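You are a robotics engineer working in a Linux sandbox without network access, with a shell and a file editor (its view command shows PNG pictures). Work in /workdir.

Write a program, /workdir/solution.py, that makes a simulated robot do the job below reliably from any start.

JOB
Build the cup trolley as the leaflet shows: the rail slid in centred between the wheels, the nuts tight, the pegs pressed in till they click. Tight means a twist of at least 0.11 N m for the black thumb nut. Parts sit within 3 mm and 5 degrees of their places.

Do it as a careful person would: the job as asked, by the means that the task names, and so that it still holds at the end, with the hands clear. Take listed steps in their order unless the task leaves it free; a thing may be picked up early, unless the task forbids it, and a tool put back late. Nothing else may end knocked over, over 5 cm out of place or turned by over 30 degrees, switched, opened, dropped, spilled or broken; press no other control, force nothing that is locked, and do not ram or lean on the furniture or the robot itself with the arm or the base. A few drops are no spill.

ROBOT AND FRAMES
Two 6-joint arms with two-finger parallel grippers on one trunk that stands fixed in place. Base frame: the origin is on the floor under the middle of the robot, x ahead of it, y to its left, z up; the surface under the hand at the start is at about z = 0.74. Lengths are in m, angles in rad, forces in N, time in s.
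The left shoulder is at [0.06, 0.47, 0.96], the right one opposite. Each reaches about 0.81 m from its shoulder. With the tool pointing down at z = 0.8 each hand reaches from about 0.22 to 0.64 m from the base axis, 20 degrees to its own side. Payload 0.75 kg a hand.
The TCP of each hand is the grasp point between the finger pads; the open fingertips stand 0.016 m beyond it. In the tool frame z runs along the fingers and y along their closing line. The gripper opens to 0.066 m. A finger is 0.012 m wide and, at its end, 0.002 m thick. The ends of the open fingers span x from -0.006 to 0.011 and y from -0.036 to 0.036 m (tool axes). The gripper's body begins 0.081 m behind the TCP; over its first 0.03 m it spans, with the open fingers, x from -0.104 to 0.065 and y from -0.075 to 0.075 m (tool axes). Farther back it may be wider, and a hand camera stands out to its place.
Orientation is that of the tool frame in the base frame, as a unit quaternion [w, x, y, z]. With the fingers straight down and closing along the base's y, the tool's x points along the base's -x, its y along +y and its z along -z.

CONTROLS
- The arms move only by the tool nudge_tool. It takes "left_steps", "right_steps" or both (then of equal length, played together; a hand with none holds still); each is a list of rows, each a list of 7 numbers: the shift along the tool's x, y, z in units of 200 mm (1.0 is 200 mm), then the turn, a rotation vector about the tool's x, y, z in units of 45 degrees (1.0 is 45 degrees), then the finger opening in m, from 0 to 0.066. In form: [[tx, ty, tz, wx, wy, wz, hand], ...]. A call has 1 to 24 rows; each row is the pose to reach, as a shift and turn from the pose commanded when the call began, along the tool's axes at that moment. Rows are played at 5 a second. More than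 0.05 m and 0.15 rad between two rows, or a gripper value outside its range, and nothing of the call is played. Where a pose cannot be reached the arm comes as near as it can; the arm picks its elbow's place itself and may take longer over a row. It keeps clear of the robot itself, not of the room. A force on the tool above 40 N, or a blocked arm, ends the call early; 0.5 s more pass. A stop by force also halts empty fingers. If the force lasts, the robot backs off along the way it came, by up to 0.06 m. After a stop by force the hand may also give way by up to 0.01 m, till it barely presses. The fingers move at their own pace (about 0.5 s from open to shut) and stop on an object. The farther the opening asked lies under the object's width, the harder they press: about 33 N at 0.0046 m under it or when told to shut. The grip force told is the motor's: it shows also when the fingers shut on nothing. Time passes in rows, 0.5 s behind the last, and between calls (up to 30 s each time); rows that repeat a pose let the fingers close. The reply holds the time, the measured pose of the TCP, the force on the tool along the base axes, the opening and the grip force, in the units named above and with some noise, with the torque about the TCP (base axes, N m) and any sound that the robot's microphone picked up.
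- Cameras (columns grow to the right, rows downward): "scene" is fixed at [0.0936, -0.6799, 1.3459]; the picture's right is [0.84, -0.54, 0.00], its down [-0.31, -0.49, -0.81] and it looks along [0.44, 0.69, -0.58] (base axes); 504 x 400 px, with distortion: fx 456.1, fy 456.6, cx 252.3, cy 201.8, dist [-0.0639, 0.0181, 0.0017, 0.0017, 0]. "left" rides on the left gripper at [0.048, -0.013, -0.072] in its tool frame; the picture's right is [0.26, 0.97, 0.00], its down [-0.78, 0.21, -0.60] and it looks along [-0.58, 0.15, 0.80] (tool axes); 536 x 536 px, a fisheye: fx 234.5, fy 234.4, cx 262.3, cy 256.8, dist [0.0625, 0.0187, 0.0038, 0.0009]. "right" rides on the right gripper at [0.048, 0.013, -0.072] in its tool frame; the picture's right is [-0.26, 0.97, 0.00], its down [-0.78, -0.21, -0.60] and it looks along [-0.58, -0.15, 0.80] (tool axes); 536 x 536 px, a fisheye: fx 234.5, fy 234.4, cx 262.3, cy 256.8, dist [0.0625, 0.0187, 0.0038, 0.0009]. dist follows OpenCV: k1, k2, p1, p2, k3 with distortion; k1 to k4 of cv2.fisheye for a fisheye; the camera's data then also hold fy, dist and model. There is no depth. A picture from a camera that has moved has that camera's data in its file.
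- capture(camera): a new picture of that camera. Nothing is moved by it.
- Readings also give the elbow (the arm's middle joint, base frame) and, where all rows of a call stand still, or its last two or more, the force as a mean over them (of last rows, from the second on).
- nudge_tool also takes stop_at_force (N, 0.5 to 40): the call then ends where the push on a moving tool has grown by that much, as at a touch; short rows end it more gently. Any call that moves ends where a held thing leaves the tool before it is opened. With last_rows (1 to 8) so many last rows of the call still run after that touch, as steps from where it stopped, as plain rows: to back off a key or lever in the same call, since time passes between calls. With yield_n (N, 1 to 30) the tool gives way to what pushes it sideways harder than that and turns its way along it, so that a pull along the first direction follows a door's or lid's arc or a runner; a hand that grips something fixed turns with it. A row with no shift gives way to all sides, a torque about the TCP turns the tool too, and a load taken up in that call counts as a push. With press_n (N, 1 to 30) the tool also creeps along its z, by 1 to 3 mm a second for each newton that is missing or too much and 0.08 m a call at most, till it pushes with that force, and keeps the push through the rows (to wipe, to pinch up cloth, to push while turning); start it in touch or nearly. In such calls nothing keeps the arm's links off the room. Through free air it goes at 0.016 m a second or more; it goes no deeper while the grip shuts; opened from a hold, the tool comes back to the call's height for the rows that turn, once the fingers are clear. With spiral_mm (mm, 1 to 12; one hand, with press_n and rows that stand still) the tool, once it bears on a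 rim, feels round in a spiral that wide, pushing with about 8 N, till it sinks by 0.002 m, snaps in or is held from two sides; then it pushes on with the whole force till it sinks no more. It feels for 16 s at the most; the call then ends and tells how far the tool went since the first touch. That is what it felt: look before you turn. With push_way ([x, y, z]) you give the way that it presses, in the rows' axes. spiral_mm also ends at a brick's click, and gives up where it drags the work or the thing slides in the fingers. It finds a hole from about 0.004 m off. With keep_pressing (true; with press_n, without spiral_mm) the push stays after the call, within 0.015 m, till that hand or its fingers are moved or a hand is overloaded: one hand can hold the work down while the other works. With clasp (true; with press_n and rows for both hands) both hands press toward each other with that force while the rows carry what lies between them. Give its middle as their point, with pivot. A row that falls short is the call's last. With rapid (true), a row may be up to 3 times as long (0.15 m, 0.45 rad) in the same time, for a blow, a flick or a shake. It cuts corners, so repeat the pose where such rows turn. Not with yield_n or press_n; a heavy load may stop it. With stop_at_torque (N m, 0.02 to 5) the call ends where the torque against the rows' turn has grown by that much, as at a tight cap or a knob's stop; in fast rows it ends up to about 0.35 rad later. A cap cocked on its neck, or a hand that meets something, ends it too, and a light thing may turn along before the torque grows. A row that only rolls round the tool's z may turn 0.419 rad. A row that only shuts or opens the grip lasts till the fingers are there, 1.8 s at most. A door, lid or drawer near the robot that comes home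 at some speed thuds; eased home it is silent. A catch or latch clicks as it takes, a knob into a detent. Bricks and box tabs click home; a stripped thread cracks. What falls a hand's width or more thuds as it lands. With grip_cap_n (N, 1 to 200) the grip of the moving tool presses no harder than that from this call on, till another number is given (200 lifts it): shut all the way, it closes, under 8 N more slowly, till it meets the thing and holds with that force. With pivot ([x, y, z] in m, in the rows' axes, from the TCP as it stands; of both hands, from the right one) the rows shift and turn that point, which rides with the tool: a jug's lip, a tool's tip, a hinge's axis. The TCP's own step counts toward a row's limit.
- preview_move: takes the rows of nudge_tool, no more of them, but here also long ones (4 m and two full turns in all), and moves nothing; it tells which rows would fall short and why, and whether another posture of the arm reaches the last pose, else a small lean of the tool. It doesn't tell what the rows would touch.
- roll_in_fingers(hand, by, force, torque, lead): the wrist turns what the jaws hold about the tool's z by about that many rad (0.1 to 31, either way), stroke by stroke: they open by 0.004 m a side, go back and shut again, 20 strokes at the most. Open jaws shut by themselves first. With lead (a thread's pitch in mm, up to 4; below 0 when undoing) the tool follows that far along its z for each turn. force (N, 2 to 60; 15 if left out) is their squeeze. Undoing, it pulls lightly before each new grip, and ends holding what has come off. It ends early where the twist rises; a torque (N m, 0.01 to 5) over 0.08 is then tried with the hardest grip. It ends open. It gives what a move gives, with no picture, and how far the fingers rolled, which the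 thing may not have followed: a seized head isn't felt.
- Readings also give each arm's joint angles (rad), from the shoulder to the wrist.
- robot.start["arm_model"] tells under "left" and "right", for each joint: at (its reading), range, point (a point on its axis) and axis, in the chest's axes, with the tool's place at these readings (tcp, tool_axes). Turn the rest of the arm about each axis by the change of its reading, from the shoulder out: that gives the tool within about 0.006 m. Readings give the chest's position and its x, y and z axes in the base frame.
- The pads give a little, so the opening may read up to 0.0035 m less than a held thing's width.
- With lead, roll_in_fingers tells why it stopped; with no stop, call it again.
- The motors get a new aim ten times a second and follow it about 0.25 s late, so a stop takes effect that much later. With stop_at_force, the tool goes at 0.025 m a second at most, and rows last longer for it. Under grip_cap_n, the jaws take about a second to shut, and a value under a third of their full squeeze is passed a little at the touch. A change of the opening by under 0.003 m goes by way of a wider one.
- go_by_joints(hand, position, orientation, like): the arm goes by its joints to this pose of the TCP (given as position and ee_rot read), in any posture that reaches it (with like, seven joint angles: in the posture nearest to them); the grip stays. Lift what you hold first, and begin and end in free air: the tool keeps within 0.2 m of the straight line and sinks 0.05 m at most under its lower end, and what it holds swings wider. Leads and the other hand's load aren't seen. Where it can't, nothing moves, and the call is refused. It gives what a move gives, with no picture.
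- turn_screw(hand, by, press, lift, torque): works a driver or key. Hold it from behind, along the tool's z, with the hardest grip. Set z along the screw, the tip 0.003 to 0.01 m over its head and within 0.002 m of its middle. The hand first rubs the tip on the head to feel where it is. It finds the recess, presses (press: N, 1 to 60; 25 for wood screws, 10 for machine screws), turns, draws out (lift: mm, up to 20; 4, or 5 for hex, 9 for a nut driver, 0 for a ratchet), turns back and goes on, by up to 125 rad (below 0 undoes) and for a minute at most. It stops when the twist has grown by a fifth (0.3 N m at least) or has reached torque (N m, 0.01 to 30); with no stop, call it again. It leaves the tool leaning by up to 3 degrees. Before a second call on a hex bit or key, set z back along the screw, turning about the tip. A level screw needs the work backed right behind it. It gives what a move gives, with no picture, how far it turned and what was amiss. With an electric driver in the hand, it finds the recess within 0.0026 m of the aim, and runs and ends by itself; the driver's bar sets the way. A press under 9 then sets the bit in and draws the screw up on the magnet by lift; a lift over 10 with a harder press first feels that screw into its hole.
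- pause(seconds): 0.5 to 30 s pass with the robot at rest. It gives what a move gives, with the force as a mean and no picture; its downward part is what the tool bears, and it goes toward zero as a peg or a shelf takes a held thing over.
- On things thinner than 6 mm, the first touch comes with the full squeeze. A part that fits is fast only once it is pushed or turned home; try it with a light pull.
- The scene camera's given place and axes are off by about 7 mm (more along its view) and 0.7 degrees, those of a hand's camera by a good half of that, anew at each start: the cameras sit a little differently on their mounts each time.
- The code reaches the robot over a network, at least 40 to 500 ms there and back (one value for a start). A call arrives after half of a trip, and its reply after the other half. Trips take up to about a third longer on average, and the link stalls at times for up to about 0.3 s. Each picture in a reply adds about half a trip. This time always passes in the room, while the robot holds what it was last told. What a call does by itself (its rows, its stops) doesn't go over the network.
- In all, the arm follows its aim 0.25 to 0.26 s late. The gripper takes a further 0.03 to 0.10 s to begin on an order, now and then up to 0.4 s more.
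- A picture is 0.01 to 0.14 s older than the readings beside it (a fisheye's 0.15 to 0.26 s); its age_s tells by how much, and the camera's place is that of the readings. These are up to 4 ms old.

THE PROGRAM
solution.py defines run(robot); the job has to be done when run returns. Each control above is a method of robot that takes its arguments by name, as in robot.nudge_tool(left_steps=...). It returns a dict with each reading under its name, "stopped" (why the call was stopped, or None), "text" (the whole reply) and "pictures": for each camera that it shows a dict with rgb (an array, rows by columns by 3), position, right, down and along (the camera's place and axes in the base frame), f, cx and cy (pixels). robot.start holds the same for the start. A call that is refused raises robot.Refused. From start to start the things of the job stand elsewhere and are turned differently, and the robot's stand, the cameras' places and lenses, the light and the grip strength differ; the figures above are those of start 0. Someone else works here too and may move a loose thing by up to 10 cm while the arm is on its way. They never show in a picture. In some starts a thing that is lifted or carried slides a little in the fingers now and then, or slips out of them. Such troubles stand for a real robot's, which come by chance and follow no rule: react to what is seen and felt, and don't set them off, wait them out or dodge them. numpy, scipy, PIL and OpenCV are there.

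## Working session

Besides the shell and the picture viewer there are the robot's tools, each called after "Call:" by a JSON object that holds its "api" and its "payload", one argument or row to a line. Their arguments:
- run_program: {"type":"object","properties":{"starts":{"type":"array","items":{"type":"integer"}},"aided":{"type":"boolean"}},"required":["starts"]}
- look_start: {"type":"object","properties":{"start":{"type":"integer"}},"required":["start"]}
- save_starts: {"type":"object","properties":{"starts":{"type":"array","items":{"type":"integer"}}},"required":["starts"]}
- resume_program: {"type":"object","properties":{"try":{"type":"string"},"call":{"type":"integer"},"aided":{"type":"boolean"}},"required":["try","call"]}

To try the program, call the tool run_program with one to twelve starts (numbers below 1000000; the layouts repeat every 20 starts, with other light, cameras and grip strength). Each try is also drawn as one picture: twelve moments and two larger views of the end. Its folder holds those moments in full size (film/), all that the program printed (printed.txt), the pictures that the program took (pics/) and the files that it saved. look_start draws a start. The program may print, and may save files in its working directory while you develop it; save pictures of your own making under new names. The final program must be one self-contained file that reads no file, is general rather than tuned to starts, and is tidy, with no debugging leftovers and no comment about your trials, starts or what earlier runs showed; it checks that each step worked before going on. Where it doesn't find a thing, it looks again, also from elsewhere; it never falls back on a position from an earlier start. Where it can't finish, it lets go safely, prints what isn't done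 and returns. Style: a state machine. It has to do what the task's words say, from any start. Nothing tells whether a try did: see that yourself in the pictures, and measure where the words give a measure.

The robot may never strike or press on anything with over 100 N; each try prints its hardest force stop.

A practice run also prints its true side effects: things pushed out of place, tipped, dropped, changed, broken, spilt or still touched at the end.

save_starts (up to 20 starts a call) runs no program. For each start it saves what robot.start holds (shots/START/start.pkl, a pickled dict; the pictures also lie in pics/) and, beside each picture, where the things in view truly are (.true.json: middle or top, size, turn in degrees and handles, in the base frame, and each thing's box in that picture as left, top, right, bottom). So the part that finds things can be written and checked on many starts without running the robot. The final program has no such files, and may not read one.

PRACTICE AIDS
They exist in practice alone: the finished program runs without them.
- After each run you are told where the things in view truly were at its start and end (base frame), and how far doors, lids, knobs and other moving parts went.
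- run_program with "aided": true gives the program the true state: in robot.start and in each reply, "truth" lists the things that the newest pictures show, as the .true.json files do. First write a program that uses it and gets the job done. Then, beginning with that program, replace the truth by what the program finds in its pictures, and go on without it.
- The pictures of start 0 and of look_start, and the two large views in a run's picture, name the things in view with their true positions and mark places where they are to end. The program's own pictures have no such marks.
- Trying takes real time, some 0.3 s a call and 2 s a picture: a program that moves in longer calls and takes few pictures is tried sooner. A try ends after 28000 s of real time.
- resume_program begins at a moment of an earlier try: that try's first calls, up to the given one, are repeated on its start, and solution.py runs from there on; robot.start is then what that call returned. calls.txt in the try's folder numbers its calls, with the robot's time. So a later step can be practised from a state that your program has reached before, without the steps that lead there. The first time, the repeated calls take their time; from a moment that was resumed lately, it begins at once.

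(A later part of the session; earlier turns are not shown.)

```bash
cd /workdir; cat src/plan.py src/hands.py
```

```text
from motion import *


# ---------------------------------------------------------------- where the hand may stand

REACH = 0.592
TILTS = np.array([0, 10, 18, 25, 31, 37, 43]) * DEG
HEADINGS = np.arange(24) * 15 * DEG
GRIPS = {  # in mm: width, room on each side, height of the pinch, its depth in the fingers, lowest place of the tips
    "plate": (57.9, 4, 47, 7, 40), "axle": (9.7, 9, 25, 10, 14),
    "spacer": (16.6, 7, 5, 3.5, 1.5), "wheel": (36, 6, 8, 5, 1.5),
    "rail": (20, 7, 11, 8, 2), "deck": (39.4, 8, 18, 6, 11.5), "nut": (20, 7, 8.5, 5.5, 2),
    "pad": (55.6, 5.2, 10, 7, 2.5), "peg": (12, 4, 32, 8, 20)}


def opening_for(kind):
    return min(OPEN, (GRIPS[kind][0] + 2 * GRIPS[kind][1]) * MM)


def grasp_pose(kind, p, heading, tilt):
    """The tool's pose for pinching a part above the point p of its base."""
    _, _, height, depth, lowest = GRIPS[kind]
    height = max(height, lowest + 6 * np.sin(tilt) + depth * np.cos(tilt))
    across = 0 if kind == "nut" and tilt == 0 else 3.5
    return pointing(p + height * MM * UP, heading, tilt) @ frame(-MM * np.array([across, 0, 16 - depth]))


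def hand_points(opening):
    """Points on the underside of the hand, in the tool's frame."""
    cuts = np.array([(16, -5, 11, 0, 3), (0, -7, 13, 0, 10), (-20, -14, 17, 2, 19), (-40, -21, 25, 4, 25), (-60, -26, 28, 6, 25)])
    cuts = np.r_[cuts, (cuts[1:] + cuts[:-1]) / 2]
    finger = MM * np.array([(x, y, z) for z, x0, x1, y0, y1 in cuts for x in (x0, (x0 + x1) / 2, x1) for y in (y0, y1)])
    body = [(x, y, -81) for x in np.linspace(-104, 65, 15) for y in np.linspace(-75, 75, 13)]
    body += [(x, y, z) for x in (-104, 70) for y in np.linspace(-75, 75, 5) for z in (-115, -160)]
    body += [(x, y, -66) for x in (40, 52, 64) for y in (-24, -8, 8, 24)]
    return np.vstack(both_fingers(finger, opening) + [MM * np.array(body)])


def underside(part):
    """Points on the underside of a part, in its own frame."""
    P = np.c_[bench_grid((-0.12, -0.056), (0.121, 0.057), 8 * MM).reshape(-1, 2), np.zeros(31 * 15)]
    return P[part.shape.distance(P) < 4 * MM]


def clearances(P, things):
    """For each of several sets of points, how near it comes to each thing."""
    low, high = P.reshape(-1, 3).min(0)[:2], P.reshape(-1, 3).max(0)[:2]
    near = [thing for thing in things if not isinstance(thing, Part)
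            or norm(thing.xy - np.clip(thing.xy, low, high)) < thing.radius + 0.02]
    return np.array([thing.distance(P).min(-1) for thing in near])


def strain(hand, T):
    """How awkward a pose is for an arm; infinite if it is out of reach."""
    q, stretch = inverse(hand, T), norm(wrist(hand, T))
    if not 0.2 < stretch < REACH or q[1] > 66 * DEG or not 12 * DEG < q[4] < 105 * DEG or abs(q[5]) > 140 * DEG:
        return np.inf
    return 2 * ramp(stretch, 0.56, REACH) ** 2 + 0.25 * q[5] ** 2 + 0.5 * q[3] ** 2


def stance_costs(hand, kind, p, things, tilts=TILTS, headings=HEADINGS, opening=None):
    """The cost of pinching a part at p, for each tilt and heading of the tool."""
    points = hand_points(opening_for(kind) if opening is None else opening)
    poses = [grasp_pose(kind, p, heading, tilt) for tilt in tilts for heading in headings]
    costs = np.array([max(strain(hand, T), strain(hand, raised(T, 0.07))) for T in poses])
    costs += np.repeat(2.5 * (np.asarray(tilts) / (30 * DEG)) ** 2, len(headings))
    able = np.flatnonzero(np.isfinite(costs))
    if len(able):
        room = clearances(np.array([apply(poses[k], points) for k in able]), things)
        costs[able] += np.sum(4 * ramp(room, 12 * MM, 0) ** 2 + 30 * ramp(room, 1 * MM, -4 * MM), 0)
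    return costs.reshape(len(tilts), len(headings))


Move = namedtuple("Move", "cost hand grip spot tilt heading goal", defaults=[None] * 6)
ROUND = ("spacer", "wheel", "nut", "pad", "peg")


def holds(part):
    """The grips, spots and headings for pinching a part; the plate across the two studs at one end, or by one axle."""
    yaw = yaw_of(part.pose)
    if part.kind == "plate":
        return [("plate", spot * (1, 0, 0), yaw + np.array([0, np.pi])) for spot in STUDS[::2]] + [
            ("axle", spot, HEADINGS) for spot in STUDS]
    if part.kind == "rail":
        return [("rail", np.array([-RAIL_GRIP, 0, 0]), np.array([yaw]))]
    return [(part.kind, np.zeros(3), HEADINGS)]


def best_move(part, goal, things, tilts=TILTS):
    """The easiest way for one hand to pick a part up and take it to a pose."""
    best, others = Move(np.inf), [thing for thing in things if thing is not part]
    for hand in SIDE:
        for grip, spot, headings in holds(part):
            start = stance_costs(hand, grip, apply(part.pose, spot), others, tilts, headings) + 25 * (grip == "axle")
            for end in [goal, goal @ frame(R=rot_z(np.pi))][:1 + (part.kind == "deck")]:
                if start.min() >= best.cost:
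                    break
                turn = yaw_of(end) - yaw_of(part.pose)
                finish = stance_costs(hand, grip, apply(end, spot), others, tilts, headings + turn)
                costs = start + (finish.min(1, keepdims=True) if part.kind in ROUND else finish)
                i, j = np.unravel_index(costs.argmin(), costs.shape)
                if part.kind in ROUND:
                    end = end @ frame(R=rot_z(headings[finish[i].argmin()] - headings[j]))
                if costs[i, j] < best.cost:
                    best = Move(costs[i, j], hand, grip, spot, tilts[i], headings[j], end)
    return best


def free_places(part, things, ground, reserved):
    """Poses on the table where a part would have room, away from reserved points."""
    xy = bench_grid((0.26, -0.36), (0.6, 0.33), 0.02).reshape(-1, 2)
    yaw = yaw_of(part.pose)
    P = at_height(xy, 0)[:, None] + underside(part)[::1 if part.kind in ROUND else 3] @ rot_z(yaw).T
    room = np.min([thing.distance(P).min(1) for thing in things if thing is not part], 0)
    room = np.minimum(room, ground.cells(ground.inside, P[..., :2]).min(1) - 0.01)
    if len(reserved):
        room = np.minimum(room, cKDTree(reserved[:, :2]).query(P[..., :2])[0].min(1) + 0.01)
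    return [(on_table(*p, yaw), 4 * ramp(d, 0.04, 0.02)) for p, d in zip(xy, room) if d > 0.02]


def best_stop(part, goal, things, ground, reserved, tilts=TILTS):
    """A move to a free place from which the part is easy to take on to its goal, and the cost of both moves."""
    hands = [hand for hand in SIDE if np.isfinite(stance_costs(hand, part.kind, goal[:3, 3], [ground], tilts).min())]
    offers = []
    for place, cost in free_places(part, things, ground, reserved):
        far = min((norm(place[:2, 3] - shoulder(hand)[:2]) for hand in hands), default=1)
        offers.append((cost + 8 * ramp(far, 0.52, 0.62) + 6 * norm(place[:2, 3] - part.xy), cost, place))
    best, tried, others = (np.inf, Move(np.inf)), [], [thing for thing in things if thing is not part]
    for _, cost, place in sorted(offers, key=lambda offer: offer[0]):
        if len(tried) < (5 if best[1].hand else 25) and all(norm(place[:2, 3] - xy) > 0.035 for xy in tried):
            tried.append(place[:2, 3])
            first = best_move(part, place, things)
            if first.cost + cost < best[0]:
                cost += first.cost + best_move(Part(part.kind, place), goal, others, tilts).cost
                best = (cost, first) if cost < best[0] else best
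    return best


def way_over(A, B, hand, points, things, margin, step):
    """Poses from A to B: straight up, across as low as is safe, and straight down."""
    start, end = inverse(hand, A), inverse(hand, B)
    n = 2 + int(max(norm(B[:3, 3] - A[:3, 3]) / step, np.abs(end - start).max() / (3.5 * step)))
    across = [frame(p, forward(hand, q)[:3, :3]) for p, q in zip(np.linspace(A[:3, 3], B[:3, 3], n), np.linspace(start, end, n))]
    for height in np.arange(min(A[2, 3], B[2, 3]), TABLE + 0.3, 0.01):
        level = [raised(T, max(0, height - T[2, 3])) for T in across]
        P = np.array([apply(T, points) for T in level])
        P = np.vstack([P, (P[1:] + P[:-1]) / 2])
        if min(clearances(P, things).min(), P[..., 2].min() - TABLE) > margin:
            break
    return line(A, level[0], step) + level[1:] + line(level[-1], B, step)


# ---------------------------------------------------------------- where the trolley is built

CHEST = 0.185
RAIL_GRIP, RAIL_START = 42 * MM, -0.197


def zone(pose, x0, x1, half):
    """Points on the table that fill a strip along a pose's x."""
    xy = bench_grid((x0, -half), (x1 + MM, half + MM), half / round(half / 0.008)).reshape(-1, 2)
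    return apply(pose, np.c_[xy, np.zeros(len(xy))])


def stand(station, margin):
    """The table under the finished trolley."""
    return np.vstack([zone(station, -0.076 - margin, 0.076 + margin, 0.05 + margin),
                      zone(station, -0.11 - margin, 0.11 + margin, 0.01 + margin)])


def lane(station, margin):
    """The table under the rail as it comes in."""
    return zone(station, RAIL_START - 0.11 - margin, -0.08, 0.02 + margin)


def slide_way(start, station):
    """The plate's poses as it slides to the station, turning as little as may be."""
    turn = wrapped(yaw_of(station) - yaw_of(start), np.pi)
    return line(start, on_table(*station[:2, 3], yaw_of(start) + turn), 0.012, 0.1)


def track(start, station, margin):
    """The table over which the plate slides."""
    under = zone(frame(), -0.075 - margin, 0.075 + margin, 0.042 + margin)
    return np.vstack([apply(T, under) for T in slide_way(start, station)])


def in_the_way(plate, station, parts, margin):
    """The parts that lie on the plate's way or where the trolley is to stand, or would be left where the rail comes in."""
    taken, feed = np.vstack([stand(station, margin), track(plate.pose, station, 0.7 * margin)]), lane(station, margin)

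    def lies_on(part, P):
        P = P[norm(P[:, :2] - part.xy) < part.radius]
        return len(P) and part.distance(P).min() < 0

    return [part for part in parts if part.kind not in ("plate", "peg")
            and (lies_on(part, taken) or part.kind not in ("spacer", "wheel", "rail") and lies_on(part, feed))]


def lean_costs(hand, P, margin, most):
    """What it costs to tilt the tool so far that it reaches points."""
    far = norm(P[:, :2] - shoulder(hand)[:2]) + margin
    lean = np.arcsin(ramp(far, 0.582, 0.782))
    return np.where(lean <= most, 0.6 * ramp(far, 0.555, 0.582) + 2 * (lean / (30 * DEG)) ** 2, np.inf)


def station_strain(station, margin):
    """How hard the work is at a station: wheels and rail come from the right, nuts go on upright, pegs come from the left."""
    studs, around = apply(station, STUDS), apply(station, np.r_[PEG_HOLES, -PEG_HOLES])
    wheels = np.minimum(lean_costs("right", studs, margin, 34 * DEG), 3.5 + lean_costs("left", studs, margin, 30 * DEG))
    nuts = np.minimum(lean_costs("left", studs, margin, 0), 4 + lean_costs("right", studs, margin, 0))
    cost = 2 * wheels.sum() + nuts.sum() + lean_costs("left", around, margin, 25 * DEG).sum()
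    if not np.isfinite(cost) or lane(station, margin)[:, 0].min() < CHEST + 2 * margin:
        return np.inf
    return cost + min(feed_strain(station, tilt, margin) for tilt in TILTS[:4])


def feed_strain(station, tilt, margin):
    """How hard it is for the right arm to bring the rail in with a tilt of the tool."""
    return 4 * (tilt / (30 * DEG)) ** 2 + max(
        strain("right", grasp_pose("rail", apply(station, (x, 0, 0.019)), yaw_of(station), tilt))
        for x in (RAIL_START - RAIL_GRIP, -0.08 + margin))


def choose_station(plate, world, ground):
    """The place for the plate that makes the work easiest."""
    bother = {"holder": np.inf, "deck": 25, "rail": 25, "pad": 3, "nut": 3, "spacer": 3, "wheel": 3}
    places = [on_table(x, y, yaw) for x in np.arange(0.30, 0.49, 0.01) for y in np.arange(-0.1, 0.19, 0.01)
              for yaw in np.arange(40, 151, 10) * DEG]
    best = (np.inf, None)
    for cost, place in sorted(((station_strain(place, 8 * MM), place) for place in places), key=lambda offer: offer[0]):
        inside = ground.cells(ground.inside, zone(place, -0.076, 0.076, 0.05)[:, :2]).min()
        cost += 6 * ramp(inside, 0.05, 0.015) ** 2
        if cost < best[0] and inside > 0.012:
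            cost += sum(bother[part.kind] for part in in_the_way(plate, place, world.parts, 14 * MM))
            cost += sum(3 * ramp(peg.distance(stand(place, 0)).min(), 0.05, 0.015) for peg in world.of_kind("peg"))
            best = min(best, (cost, place), key=lambda offer: offer[0])
    if best[1] is None:
        raise Trouble("there is no room to build the trolley")
    return best[1]
from plan import *


# ---------------------------------------------------------------- looking, picking and putting

LOOKOUTS = [(0.36, 0.34, 0.97, 0, 20), (0.52, 0.29, 0.97, 5, 0), (0.50, 0.10, 0.97, 15, 35), (0.36, 0.07, 0.96, 5, 0)]
ASIDES = [(0, 0, 0, 0, 0), (-0.03, 0.06, 0.02, 0, -35), (0.03, -0.05, -0.03, 10, 25)]


def lookout(hand, x, y, z, tilt=0, turn=0):
    p = (x, y * SIDE[hand], z)
    return pointing(p, bearing(hand, p) + turn * DEG * SIDE[hand], tilt * DEG)


class Hands:
    """What the robot can do with the parts on its table."""

    def __init__(self, robot):
        self.world = World()
        self.body = Body(robot, self.world)
        self.arms, self.ground = self.body.arms, None

    def things(self):
        return self.world.parts + ([self.ground] if self.ground else [])

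    # -- moving about

    def travel(self, arm, T, opening=None):
        """Takes the hand over everything on the table to a pose."""
        points, margin, step = hand_points(max(arm.width, opening or 0)), 0.02, 0.035
        if arm.held:
            points = np.vstack([points, apply(arm.grasp, underside(arm.held))])
            margin, step = (0.022, 0.03) if arm.held.kind in ROUND else (0.035, 0.02)
        way = way_over(arm.tool, T, arm.hand, points, self.things(), margin, step) if self.ground else line(arm.tool, T, 0.04)
        if opening is not None:
            arm.opening = opening
        if not self.body.follow(arm, way):
            raise Trouble("the arm was stopped on its way")

    def park(self, arm):
        T = lookout(arm.hand, 0.28, 0.42, 0.98)
        if norm(gap(arm.tool, T)[:3]) > 0.05:
            self.travel(arm, T)

    def use(self, hand):
        """Gives an arm the table to itself."""
        for arm in self.arms.values():
            if arm.hand != hand:
                self.park(arm)
        return self.arms[hand]

    # -- looking

    def look_round(self, aside):
        """Pictures of the whole table from both hands, with the marks of parts in them."""
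        views = []
        for hand, order in (("right", 1), ("left", -1)):
            arm, seen = self.use(hand), []
            self.body.retrack(arm)
            for place in LOOKOUTS[::order]:
                self.travel(arm, lookout(hand, *np.add(place, aside)), OPEN)
                seen.append(self.body.snap(arm))
            if not self.ground:
                arm.calibration.mount = fit_mount(seen, nominal_mount(hand))
            views += seen[::-order]
        for view in views:
            view.mask_hand(self.world.arms[view.hand].mount, OPEN)
            self.world.locate(view)
            view.colours, plan = colours(view)[0], Plan(view)
            view.marks = [Mark(view, kind, *found) for kind in LOOKS for found in plan.find(kind, LIKELY)]
        return views

    def look(self, arm, *loose, tipped=True):
        """Takes a picture and fits the map to it; loose parts may have shifted a little."""
        world, view = self.world, self.body.snap(arm)
        held = [arm.held] if arm.held else []
        for part in held:
            part.pose = view.tool @ arm.grasp
        for part in loose:
            world.add(part, (3 * MM, 3 * MM, 3 * DEG))
        world.solve([view], world.outlines(view, held), (9, 7, 5, 4, 3))
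        for outline in world.outlines(view, held):
            if outline.part in loose and outline.support() < 0.6:
                outline.part.pose = outline.search(12 * MM, 14 * DEG * (outline.part.radius > 0.1))
                world.add(outline.part, (3 * MM, 3 * MM, 3 * DEG))
                world.solve([view], world.outlines(view, held), (5, 4, 3))
        outlines = [outline for outline in world.outlines(view, held) if outline.support() > 0.35]
        world.solve([view], outlines, (3, 2, 2))
        world.commit()
        arm.calibration.slip = view.slip
        view.support = {outline.part: outline.support() for outline in outlines}
        if arm.held:
            self.see_held(arm, view, tipped)
        return view

    def see_held(self, arm, view, tipped):
        """Finds how the part lies in the fingers; a small one is taken to be upright unless it clearly isn't."""
        part, fits = arm.held, []
        pinch = view.tool @ frame((3.5 * MM, 0, (16 - GRIPS[part.kind][3]) * MM))
        steady, slipped = {"rail": ((0.02, 2, 0.7), (0.02, 10, 3)), "deck": ((1, 2, 2), (2, 10, 6)),
                           "peg": ((0.3, 3, 0.1), (2, 10, 0.1))}.get(
            part.kind, ((0.1, 0.1, 0.1), (2, 10, 0.1)))
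        tries = [(x, (2, 0.5, 1), steady, (6, 5, 4, 3, 2, 2), 0.01 * abs(x)) for x in (0, -2, 2, -4, 4)]
        tries += [(x, (4, 0.5, 4), slipped, (16, 12, 9, 7, 5, 4, 3, 2, 2), 0.2) for x in (0, -4, 4)] * tipped
        for x, shift, turn, reaches, doubt in tries:
            aside = np.r_[view.tool[:3, 0] * x * MM, 0, 0, 0]
            part.pose = nudged(view.tool @ arm.grasp, aside)
            support = fit_alone(view, part, [], nudged(pinch, aside), np.r_[np.array(shift) * MM, np.array(turn) * DEG], reaches)
            fits.append((support - doubt, support, part.pose))
            if support > 0.8:
                break
        _, view.held, part.pose = max(fits, key=lambda fit: fit[0])
        if view.held < 0.3 or not self.holds(arm, part.kind):
            raise Trouble(f"the {part.kind} isn't properly in the fingers")
        arm.grasp = inv(view.tool) @ part.pose

    # -- picking and putting

    @staticmethod
    def holds(arm, kind):
        return abs(arm.width - (GRIPS[kind][0] - 1) * MM) < 4 * MM

    def take_hold(self, part, move):
        """Closes the fingers on a part; gives the arm."""
        def grasp():
            return grasp_pose(move.grip, apply(part.pose, move.spot), move.heading + yaw_of(part.pose) - yaw, move.tilt)

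        if move.hand is None:
            raise Trouble(f"no way to move the {part.kind}")
        arm, body, yaw = self.use(move.hand), self.body, yaw_of(part.pose)
        body.retrack(arm)
        self.travel(arm, raised(grasp(), 0.04), opening_for(move.grip))
        view = self.look(arm, part)
        if view.support.get(part, 0) < 0.45:
            raise Trouble(f"the {part.kind} isn't where it was")
        body.follow(arm, line(arm.tool, raised(grasp(), 0.025)) + line(raised(grasp(), 0.025), grasp(), 0.007))
        body.reach(arm, grasp(), 1.2 * MM, 2)
        body.grip(arm, 0, 2)
        self.look(arm, part)
        self.world.remove(part)
        arm.held, arm.grip, arm.grasp = part, move.grip, inv(arm.tool) @ part.pose
        return arm

    def pick(self, part, move):
        arm = self.take_hold(part, move)
        self.body.go(arm, raised(arm.tool, 0.03 if part.kind in ROUND else 0.045), 0.008)
        return arm

    def let_go(self, arm, rise=0.04):
        """Opens the fingers and takes them straight up; gives the part."""
        part, arm.held = arm.held, None
        self.body.grip(arm, opening_for(arm.grip), 2)
        self.body.go(arm, raised(arm.tool, rise), 0.012)
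        return part

    def put(self, arm, place):
        """Sets the held part down on the table."""
        self.travel(arm, raised(place, 0.04) @ inv(arm.grasp))
        self.body.go(arm, raised(place, -0.5 * MM) @ inv(arm.grasp), 0.006, free=False)
        self.leave(arm)

    def leave(self, arm):
        """Lets go of a part that stands on the table, and looks where it is."""
        part, pose = arm.held, arm.tool @ arm.grasp
        part.pose = on_table(*pose[:2, 3], yaw_of(pose))
        self.world.add(self.let_go(arm))
        if self.look(arm, part).support.get(part, 0) < 0.45:
            raise Trouble(f"the {part.kind} isn't where it was put")

    def slide(self, plate, move):
        """Pulls the plate over the table, as it is too heavy to lift at arm's length."""
        arm = self.take_hold(plate, move)
        self.body.follow(arm, [T @ inv(arm.grasp) for T in slide_way(plate.pose, move.goal)], free=False)
        self.leave(arm)

    def shift(self, part, move):
        self.put(self.pick(part, move), move.goal)
```

```bash
cd /workdir; cat src/job.py
```

```text
from hands import *


# ---------------------------------------------------------------- the job

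STUD_TIP, SHOULDER, DECK_TOP, BOSS_TOP, PIN_TOUCH = MM * np.array([56, 38, 50, 62, 42])
PITCH, FREE_RUN, STROKE, TIGHT = 1 * MM, 36.0, 2.8, 0.11


class Job(Hands):
    """The steps of the leaflet as states; each does one part and names the next state."""

    def __init__(self, robot):
        super().__init__(robot)
        self.plate, self.station, self.state = None, None, "survey"
        self.troubles, self.loose_nut, self.turned = [], None, 0.0

    def step(self):
        try:
            self.state = getattr(self, self.state)()
        except Trouble as trouble:
            print(f"{self.state}: {trouble}")
            self.troubles.append(self.state)
            self.state = "recover"

    # -- what the steps share

    def reserved(self):
        return np.vstack([stand(self.station, 0.02), lane(self.station, 0.01), track(self.plate.pose, self.station, 0.01)])

    def free_seats(self, kind, spots):
        taken = [place[:2, 3] for joined, place in self.plate.joined if joined == kind]
        return [frame(spot + SEAT[kind] * MM * UP) for spot in spots if all(norm(spot[:2] - xy) > 0.01 for xy in taken)]

    def fetch(self, parts, seat, tilts=TILTS):
        """Picks up the part that is easiest to take to a seat, by way of a stop on the table if need be."""
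        for _ in range(3):
            goal, things = self.plate.pose @ seat, self.things()
            move, part = min(((best_move(part, goal, things, tilts), part) for part in parts), key=lambda o: o[0].cost)
            if move.cost > 12:
                cost, first, stopping = min((best_stop(part, goal, things, self.ground, self.reserved(), tilts) + (part,)
                                             for part in parts), key=lambda o: o[0])
                if cost + 4 < move.cost:
                    self.shift(stopping, first)
                    continue
            if np.isfinite(move.cost):
                arm = self.pick(part, move)
                return arm, frame(seat[:3, 3], self.plate.pose[:3, :3].T @ move.goal[:3, :3])
        raise Trouble(f"no way to bring the {parts[0].kind}")

    def over(self, arm, seat, height, ahead=0.0):
        """The tool's pose that holds its part over a seat, at a height above the table."""
        return self.plate.pose @ frame((seat[0, 3] + ahead, seat[1, 3], height), seat[:3, :3]) @ inv(arm.grasp)

    def align(self, arm, target, tipped=True):
        """Looks and corrects till the held part is where it should be, as the trolley stands."""
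        for _ in range(3):
            if self.look(arm, self.plate, tipped=tipped).support.get(self.plate, 0) < 0.4:
                raise Trouble("the trolley isn't where it was")
            off = norm(gap(arm.tool, target())[:3])
            self.body.reach(arm, target(), 0.4 * MM)
            if off < 3 * MM:
                break

    def work_in(self, arm, at, rim, radius, swing=0.0, depth=2.5 * MM):
        """Lowers the held part past a rim; while it bears on that, moves it about under a light push. Tells if it sank."""
        def sunk():
            print(f"   sunk {-gap(at(rim), arm.tool)[2] / MM:.1f}", gap(at(rim), arm.tool)[:2] / MM)  # dev
            return gap(at(rim), arm.tool)[2] < -depth

        way = line(arm.tool, at(rim - 2 * MM), 0.8 * MM)
        self.body.press(arm, way + way[-1:] * 3, [0] * len(way) + [0.7, 1.4, 2])
        for size in (1, 2):
            if sunk():
                return True
            middle = (at(rim) @ arm.grasp)[:3, 3]
            self.body.press(arm, twisted(wiggled(at(rim - MM), size * radius), middle, size * swing), 3.2)
        return sunk()

    def face_station(self, part):
        """Names that end of a long part its front which points more the station's way."""
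        if abs(wrapped(yaw_of(part.pose) - yaw_of(self.station))) > np.pi / 2:
            part.pose = part.pose @ frame(R=rot_z(np.pi))
            self.world.add(part, (2 * MM, 2 * MM, 2 * DEG))

    def shown(self, view, kind, seat):
        """How well a view bears out a part on the trolley."""
        return Outline(view, Part(kind, self.plate.pose @ seat), self.world.parts).support()

    def find_on(self, view, kind, seat, most):
        """Looks for a part on its seat or up to a height over it; gives the support and how far it lies from the seat."""
        fits = []
        for z in np.arange(0, most + MM, 2 * MM):
            part = Part(kind, self.plate.pose @ raised(seat, z))
            support = fit_alone(view, part, self.world.parts, part.pose, np.r_[0.3, 0.3, 2, 1, 1, 1] * MM, (4, 3, 2, 2))
            fits.append((support, gap(self.plate.pose @ seat, part.pose)[:3]))
        return max(fits, key=lambda fit: fit[0] - 150 * norm(fit[1][:2]))

    # -- the states

    def survey(self):
        """Finds every part that isn't built in yet; looks again from elsewhere while one is missing."""
        world, views = self.world, []
        trolley = [self.plate] if self.plate and self.plate.joined else []
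        built = [kind for part in trolley for kind in ["plate"] + [joined for joined, _ in part.joined]]
        wanted = {kind: count - built.count(kind) for kind, count in COUNT.items()}
        for aside in ASIDES:
            views += self.look_round(aside)
            self.ground = survey(world, views, wanted, trolley)
            missing = [kind for kind, count in wanted.items() if len(world.of_kind(kind)) < count]
            if not missing:
                break
            print("missing", missing)  # dev
        else:
            raise Trouble("can't find the " + ", ".join(missing))
        self.plate = world.of_kind("plate")[0]
        self.station = self.plate.pose if trolley else choose_station(self.plate, world, self.ground)
        return "clear"

    def recover(self):
        """Frees the hands after a trouble."""
        for arm in self.arms.values():
            if arm.held:
                self.put_aside(arm)
            elif arm.tool[2, 3] < TABLE + 0.1:
                self.body.go(arm, raised(arm.tool, 0.05), 0.012)
        return "survey"

    def put_aside(self, arm):
        part = arm.held
        if part is self.plate or not self.holds(arm, part.kind):
            self.let_go(arm)
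            return
        self.body.go(arm, raised(arm.tool, 0.03), 0.008)
        part.pose = arm.tool @ arm.grasp
        places = [(cost + 20 * norm(place[:2, 3] - part.xy) + strain(arm.hand, place @ inv(arm.grasp)), place)
                  for place, cost in free_places(part, self.things(), self.ground, self.reserved())]
        self.put(arm, min(places, key=lambda offer: offer[0])[1])

    def clear(self):
        """Moves aside what lies where the trolley is to be built."""
        blocking = in_the_way(self.plate, self.station, self.world.parts, 14 * MM)
        if not blocking:
            return "set_plate"
        offers = [best_stop(part, raised(self.station, 0.04), self.things(), self.ground, self.reserved(),
                            TILTS[:1] if part.kind == "nut" else TILTS) + (part,) for part in blocking]
        _, move, part = min(offers, key=lambda offer: offer[0])
        self.shift(part, move)
        return "clear"

    def set_plate(self):
        """Slides the plate to the station; in stages, if no hand can hold it all the way."""
        plate = self.plate
        if plate.joined:
            return "spacers"
        self.face_station(plate)
        if station_strain(plate.pose, 0) < station_strain(self.station, 8 * MM) + 5 \
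                and not in_the_way(plate, plate.pose, self.world.parts, 4 * MM):
            self.station = plate.pose
            return "spacers"
        way = slide_way(plate.pose, self.station)
        moves = [best_move(plate, place, self.things()) for place in (way[-1], way[2 * len(way) // 3], way[len(way) // 3])]
        self.slide(plate, moves[np.argmin([move.cost + (-3 if move.grip == "axle" else 6) * k for k, move in enumerate(moves)])])
        return "clear"

    def spacers(self):
        return "spacers" if self.slip_on("spacer") else "wheels"

    def wheels(self):
        return "wheels" if self.slip_on("wheel") else "rail"

    def slip_on(self, kind):
        """Puts a spacer or a wheel on the next axle; tells whether there was one."""
        seats = self.free_seats(kind, STUDS)
        if not seats:
            return False
        body = self.body
        arm, seat = self.fetch(self.world.of_kind(kind), seats[0])
        part = arm.held

        def at(height):
            return self.over(arm, seat, height)

        self.travel(arm, at(STUD_TIP + 12 * MM))
        self.align(arm, lambda: at(STUD_TIP + 5 * MM))
        for _ in range(4):
            body.go(arm, at(SHOULDER + 5 * MM), 0.005)
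            self.align(arm, lambda: at(SHOULDER + 4 * MM), False)
            if self.work_in(arm, at, SHOULDER, 1.1 * MM, 6 * DEG):
                break
        else:
            raise Trouble(f"the {kind} doesn't go onto its axle")
        for _ in range(3):
            body.go(arm, at(seat[2, 3] + 2 * MM), 0.004, free=False)
            felt = gap(at(seat[2, 3]), arm.tool)[2]
            print("   down", gap(at(seat[2, 3]), arm.tool)[:3] / MM)  # dev
            self.let_go(arm)
            view = self.look(arm, self.plate)
            support, over = max((self.shown(view, "spacer top" if kind == "spacer" else kind, raised(seat, z)), z)
                                for z in np.arange(-MM, max(felt, 0) + 3 * MM, 0.5 * MM))
            print(f"   seat {support:.2f} {over / MM:.1f}")  # dev
            if support < 0.3:
                break
            if over < 3 * MM:
                self.plate.join(kind, seat)
                return True
            body.go(arm, at(seat[2, 3] + over), 0.007)
            body.grip(arm, 0, 2)
            body.press(arm, twisted([arm.tool] * 8, apply(self.plate.pose, seat[:3, 3]), 15 * DEG), 3)
            arm.held = part
        raise Trouble(f"the {kind} isn't on its seat")

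    def rail(self):
        """Slides the rail in till it lies in both pairs of wheels."""
        if not self.free_seats("rail", [np.zeros(3)]):
            return "centre_rail"
        body, rail, plate = self.body, self.world.of_kind("rail")[0], self.plate
        self.face_station(rail)
        tilt = min(TILTS[:4], key=lambda tilt: feed_strain(plate.pose, tilt, 0))
        arm, seat = self.fetch([rail], frame((RAIL_START, 0, SEAT["rail"] * MM)), np.array([tilt]))

        def at(front, lift=0.0):
            return self.over(arm, frame(), seat[2, 3] + lift, front - 0.11)

        self.travel(arm, at(RAIL_START + 0.11, 0.015))
        self.align(arm, lambda: at(RAIL_START + 0.11, 2 * MM))
        for wheels in (-0.056, 0.056):
            for lift in MM * np.array([2, 3.5, 0.5, 5, -1]):
                body.go(arm, at(wheels - 0.015, lift), 0.006, free=wheels < 0)
                self.align(arm, lambda: at(wheels - 0.014, lift))
                before = plate.pose
                body.go(arm, at(wheels + 0.013, lift), 0.002, free=False)
                self.look(arm, plate)
                print("   pair", gap(before, plate.pose)[:2] / MM, gap(at(wheels + 0.013), arm.tool) / MM)  # dev
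                if apply(inv(plate.pose), apply(rail.pose, (0.11, 0, 0)))[0] > wheels + 3 * MM:
                    break
            else:
                body.go(arm, at(RAIL_START + 0.11), 0.006, free=False)
                raise Trouble("the rail doesn't go between the wheels")
        seat = frame((apply(inv(plate.pose), rail.pose[:3, 3])[0], 0, seat[2, 3]))
        self.let_go(arm)
        plate.join("rail", seat)
        return "centre_rail"

    def rail_offset(self, view):
        """How far the rail lies from the middle, by its ends in a view."""
        plate = self.plate
        seat = plate.take_off("rail")
        rail = Part("rail", plate.pose @ seat)
        support = fit_alone(view, rail, [plate], plate.pose, (10 * MM, 0.3 * MM, 0.3 * MM, 1e-4, 1e-4, 1e-4), (12, 8, 5, 3, 2, 2))
        offset = apply(inv(plate.pose), rail.pose[:3, 3])[0]
        plate.join("rail", frame((offset, 0, seat[2, 3])))
        print(f"   rail {support:.2f} {offset / MM:.1f}")  # dev
        return offset

    def centre_rail(self):
        """Takes the rail by its end and moves it to the middle."""
        body, plate, arm = self.body, self.plate, self.use("right")
        tilt = min(TILTS[:4], key=lambda tilt: feed_strain(plate.pose, tilt, 0))

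        def at(offset):
            return grasp_pose("rail", apply(plate.pose, (offset - 0.098, 0, SEAT["rail"] * MM)), yaw_of(plate.pose), tilt)

        body.retrack(arm)
        self.travel(arm, raised(at(dict(plate.joined)["rail"][0, 3]), 0.035), opening_for("rail"))
        for _ in range(5):
            offset = self.rail_offset(self.look(arm, plate))
            if abs(offset) < 1.2 * MM:
                return "deck"
            body.go(arm, at(offset), 0.007)
            body.reach(arm, at(offset), 0.7 * MM, 2)
            body.grip(arm, 0, 2)
            start = arm.tool
            body.go(arm, nudged(start, np.r_[-offset * plate.pose[:3, 0], 0, 0, 0]), 0.004, free=False)
            offset += gap(start, arm.tool)[:3] @ plate.pose[:3, 0]
            plate.join("rail", frame((offset, 0, plate.take_off("rail")[2, 3])))
            body.grip(arm, opening_for("rail"), 2)
            body.go(arm, raised(arm.tool, 0.035), 0.01)
        raise Trouble("the rail doesn't stay in the middle")

    def vantage(self, arm, view, T):
        """The pose beside T from which the camera sees most of the trolley past the held part."""
        offers = []
        for far in (0.065, 0.085):
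            for way in np.arange(12) * 30 * DEG:
                aside = nudged(T, np.r_[rot_z(way)[:, 0] * far, 0, 0, 0])
                view.pose, arm.held.pose = aside @ arm.calibration.mount, aside @ arm.grasp
                outline = Outline(view, self.plate, self.world.parts + [arm.held])
                if len(outline.P) > 20 and np.isfinite(strain(arm.hand, aside)):
                    W = apply(self.plate.pose, outline.P)
                    g = view.pull(W, outline.project()[1])
                    J = np.c_[g[:, :2], np.cross(W - self.plate.pose[:3, 3], g)[:, 2] / 0.06]
                    offers.append((far * np.trace(np.linalg.inv(J.T @ J + np.eye(3))), aside))
        return min(offers, key=lambda offer: offer[0])[1]

    def deck(self):
        """Lowers the deck onto the studs, aiming by a view from aside, as it hides them from above."""
        if not self.free_seats("deck", [np.zeros(3)]):
            return "nuts"
        body, plate = self.body, self.plate
        arm, seat = self.fetch(self.world.of_kind("deck"), frame(SEAT["deck"] * MM * UP))

        def at(height):
            return self.over(arm, seat, height)

        view = self.look(arm)
        self.travel(arm, self.vantage(arm, view, at(STUD_TIP + 12 * MM)))
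        for _ in range(5):
            self.look(arm, plate)
            body.go(arm, at(STUD_TIP + 8 * MM), 0.012)
            body.reach(arm, at(STUD_TIP + 4 * MM), 0.4 * MM)
            self.look(arm)
            body.reach(arm, at(STUD_TIP + 3 * MM), 0.4 * MM)
            if self.work_in(arm, at, STUD_TIP, 1.5 * MM, 1 * DEG):
                body.go(arm, at(SHOULDER), 0.002, free=False)
                print("   down", gap(at(SHOULDER), arm.tool)[:3] / MM)  # dev
            self.look(arm)
            if arm.held.pose[2, 3] < TABLE + SHOULDER + 6 * MM:
                break
            body.go(arm, at(STUD_TIP + 12 * MM), 0.006)
            body.go(arm, self.vantage(arm, view, at(STUD_TIP + 12 * MM)), 0.012)
        else:
            raise Trouble("the deck doesn't go onto the studs")
        self.let_go(arm)
        plate.join("deck", seat)
        view = self.look(arm, plate)
        plate.take_off("deck")
        print([(round(self.shown(view, "deck", raised(seat, z) @ frame(R=rot_z(a))), 2)) for a in (0, np.pi) for z in MM * np.arange(-2, 3)])  # dev
        plate.join("deck", max((seat, seat @ frame(R=rot_z(np.pi))), key=lambda place: self.shown(view, "deck", place)))
        return "nuts"

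    def nuts(self):
        """Sets a nut on the next stud and gives it a first turn."""
        if self.loose_nut:
            return "tighten"
        seats = self.free_seats("nut", STUDS)
        if not seats:
            return "pad"
        arm, seat = self.fetch(self.world.of_kind("nut"), seats[0], TILTS[:1])

        def at(height, twist):
            turn = arm.calibration.reading(self.over(arm, seat, height))[5] - twist
            return self.over(arm, seat @ frame(R=rot_z(turn)), height)

        self.travel(arm, at(STUD_TIP + 12 * MM, 0.3 - STROKE))
        self.align(arm, lambda: at(STUD_TIP + 3 * MM, 0.1 - STROKE))
        twists = np.arange(0.2 - STROKE, STROKE - 0.1, 0.13)
        depths = 1.3 * np.arange(len(twists)) - 3
        self.body.press(arm, [at(STUD_TIP - MM * min(depth, 2), twist) for depth, twist in zip(depths, twists)],
                        2.2 * ramp(depths, 2, 5))
        arm.held, self.loose_nut, self.turned = None, (arm, seat), twists[-1] - twists[0]
        self.plate.join("nut", raised(seat, 5 * MM))
        return "tighten"

    def tighten(self):
        """Screws the loose nut down stroke by stroke, near its seat in short steps, till it resists three fresh grips."""
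        body, plate, (arm, seat), firm = self.body, self.plate, self.loose_nut, 0

        def at(height):
            T = grasp_pose("nut", apply(plate.pose, (seat[0, 3], seat[1, 3], height - MM)), 0, 0)
            return T @ frame(R=rot_z(-STROKE - arm.calibration.reading(T)[5]))

        if norm(gap(arm.tool, at(STUD_TIP))[:3]) > 0.015:
            body.retrack(self.use(arm.hand))
            self.travel(arm, at(STUD_TIP + 0.02), 0.029)
        for _ in range(20):
            body.grip(arm, 0.029)
            if firm == 3:
                body.go(arm, raised(arm.tool, 0.04), 0.012)
                self.loose_nut = None
                return "nuts"
            body.roll(arm, -STROKE)
            view = self.look(arm, plate)
            plate.take_off("nut")
            support, off = self.find_on(view, "nut", seat, 6 * MM)
            print(f"   nut {support:.2f}", off / MM, gap(arm.tool, at(seat[2, 3] + off[2]))[:3] / MM, end=" ")  # dev
            if support < 0.4:
                self.loose_nut = None
                raise Trouble("the nut isn't on its stud")
            plate.join("nut", raised(seat, off[2] * (not firm)))
            body.reach(arm, at(seat[2, 3] + off[2]), 0.5 * MM)
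            body.grip(arm, 0)
            if self.holds(arm, "nut"):
                free = min(FREE_RUN - self.turned, 2 * np.pi * (off[2] - 0.8 * MM) / PITCH)
                firm += self.turn_nut(arm, free) and (off[2] < 1.6 * MM or self.turned > FREE_RUN)
                self.turned += arm.q[5] + STROKE
                print(f"turned {self.turned:.1f}", end="")  # dev
            print()  # dev
        raise Trouble("the nut doesn't get tight")

    def turn_nut(self, arm, free):
        """One stroke, fast as far as the nut surely runs free; tells whether it ended at a twist that is tight."""
        if free > 0.5:
            self.body.roll(arm, min(STROKE, arm.aim[5] + free), rest=0)
            print(f"[{free:.1f}] {arm.twist:.2f}", end=" ")  # dev
        while arm.aim[5] < STROKE - 0.01 and self.holds(arm, "nut"):
            self.body.roll(arm, min(STROKE, arm.aim[5] + 0.35), rest=0)
            print(f"{arm.twist:.2f}", end=" ")  # dev
            if arm.twist > TIGHT + 0.01:
                return True
        return False

    def pad(self):
        """Sets the cork pad over the deck's boss."""
        if not self.free_seats("pad", [np.zeros(3)]):
            return "pegs"
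        body, plate = self.body, self.plate
        arm, seat = self.fetch(self.world.of_kind("pad"), frame(SEAT["pad"] * MM * UP))

        def at(height):
            return self.over(arm, seat, height)

        self.travel(arm, at(BOSS_TOP + 15 * MM))
        for _ in range(4):
            self.align(arm, lambda: at(BOSS_TOP + 5 * MM))
            if self.work_in(arm, at, BOSS_TOP, 1.5 * MM):
                body.go(arm, at(DECK_TOP - 2 * MM), 0.002, free=False)
                print("   down", gap(at(DECK_TOP), arm.tool)[:3] / MM)  # dev
                if gap(at(DECK_TOP), arm.tool)[2] < 2.5 * MM:
                    break
            body.go(arm, at(BOSS_TOP + 6 * MM), 0.004)
        else:
            raise Trouble("the pad doesn't go over the boss")
        self.let_go(arm)
        support, off = self.find_on(self.look(arm, plate), "pad", seat, 12 * MM)
        print(f"   pad {support:.2f}", off / MM)  # dev
        if support < 0.4:
            raise Trouble("the pad isn't on the deck")
        plate.join("pad", seat)
        return "pegs"

    def pegs(self):
        """Stands a peg in the next hole and presses it, ever harder, till it clicks."""
        body, plate = self.body, self.plate
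        seats = self.free_seats("peg", PEG_HOLES @ dict(plate.joined)["deck"][:3, :3].T)
        if not seats:
            return "inspect"
        arm, seat = self.fetch(self.world.of_kind("peg"), seats[0])

        def at(height):
            return self.over(arm, seat, height)

        self.travel(arm, at(PIN_TOUCH + 18 * MM))
        for _ in range(5):
            self.align(arm, lambda: at(PIN_TOUCH + 4 * MM))
            self.align(arm, lambda: at(PIN_TOUCH + 3 * MM))
            body.sounds.clear()
            if self.work_in(arm, at, PIN_TOUCH, 0.9 * MM, depth=1.6 * MM) or True:
                for force in (5, 7, 9, 11, 13, 16):
                    if not body.sounds:
                        body.press(arm, [at(PIN_TOUCH - 4.5 * MM)] * 2, [force - 1, force])
                        print("   press", force, gap(at(0), arm.tool)[:3] / MM, body.sounds)  # dev
            if body.sounds:
                break
            body.go(arm, at(PIN_TOUCH + 5 * MM), 0.004)
        else:
            raise Trouble("the peg doesn't click in")
        body.go(arm, at(seat[2, 3]), free=False)
        self.look(arm, plate)  # dev
        self.let_go(arm)
        view = self.look(arm, plate)
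        print("   lean", self.lean_of([view], seat))  # dev
        plate.join("peg", seat)
        return "pegs"

    def lean_of(self, views, seat):
        """How a peg on its seat leans, as a turn about the mouth of its hole, and how well the views bear that out."""
        mouth = self.plate.pose @ frame((seat[0, 3], seat[1, 3], DECK_TOP))
        peg, fits = Part("peg", mouth), []
        for view in views:
            for lean in bench_grid((-9, -9), (10, 10), 4.5).reshape(-1, 2) * DEG:
                peg.pose = mouth @ frame(R=spin(np.r_[lean, 0])) @ frame((0, 0, seat[2, 3] - DECK_TOP))
                support = fit_alone(view, peg, self.world.parts, peg.pose @ frame((0, 0, DECK_TOP - seat[2, 3])),
                                    (0.3 * MM, 0.3 * MM, 0.7 * MM, 5 * DEG, 5 * DEG, 1e-4), (5, 3, 2))
                fits.append((round(support, 2), np.cross(UP, peg.pose[:3, 2])[:2] / DEG, gap(self.plate.pose @ seat, peg.pose)[:3] / MM))
        return max(fits, key=lambda fit: fit[0])

    def inspect(self):
        for arm in self.arms.values():
            self.park(arm)
        return "done"
```

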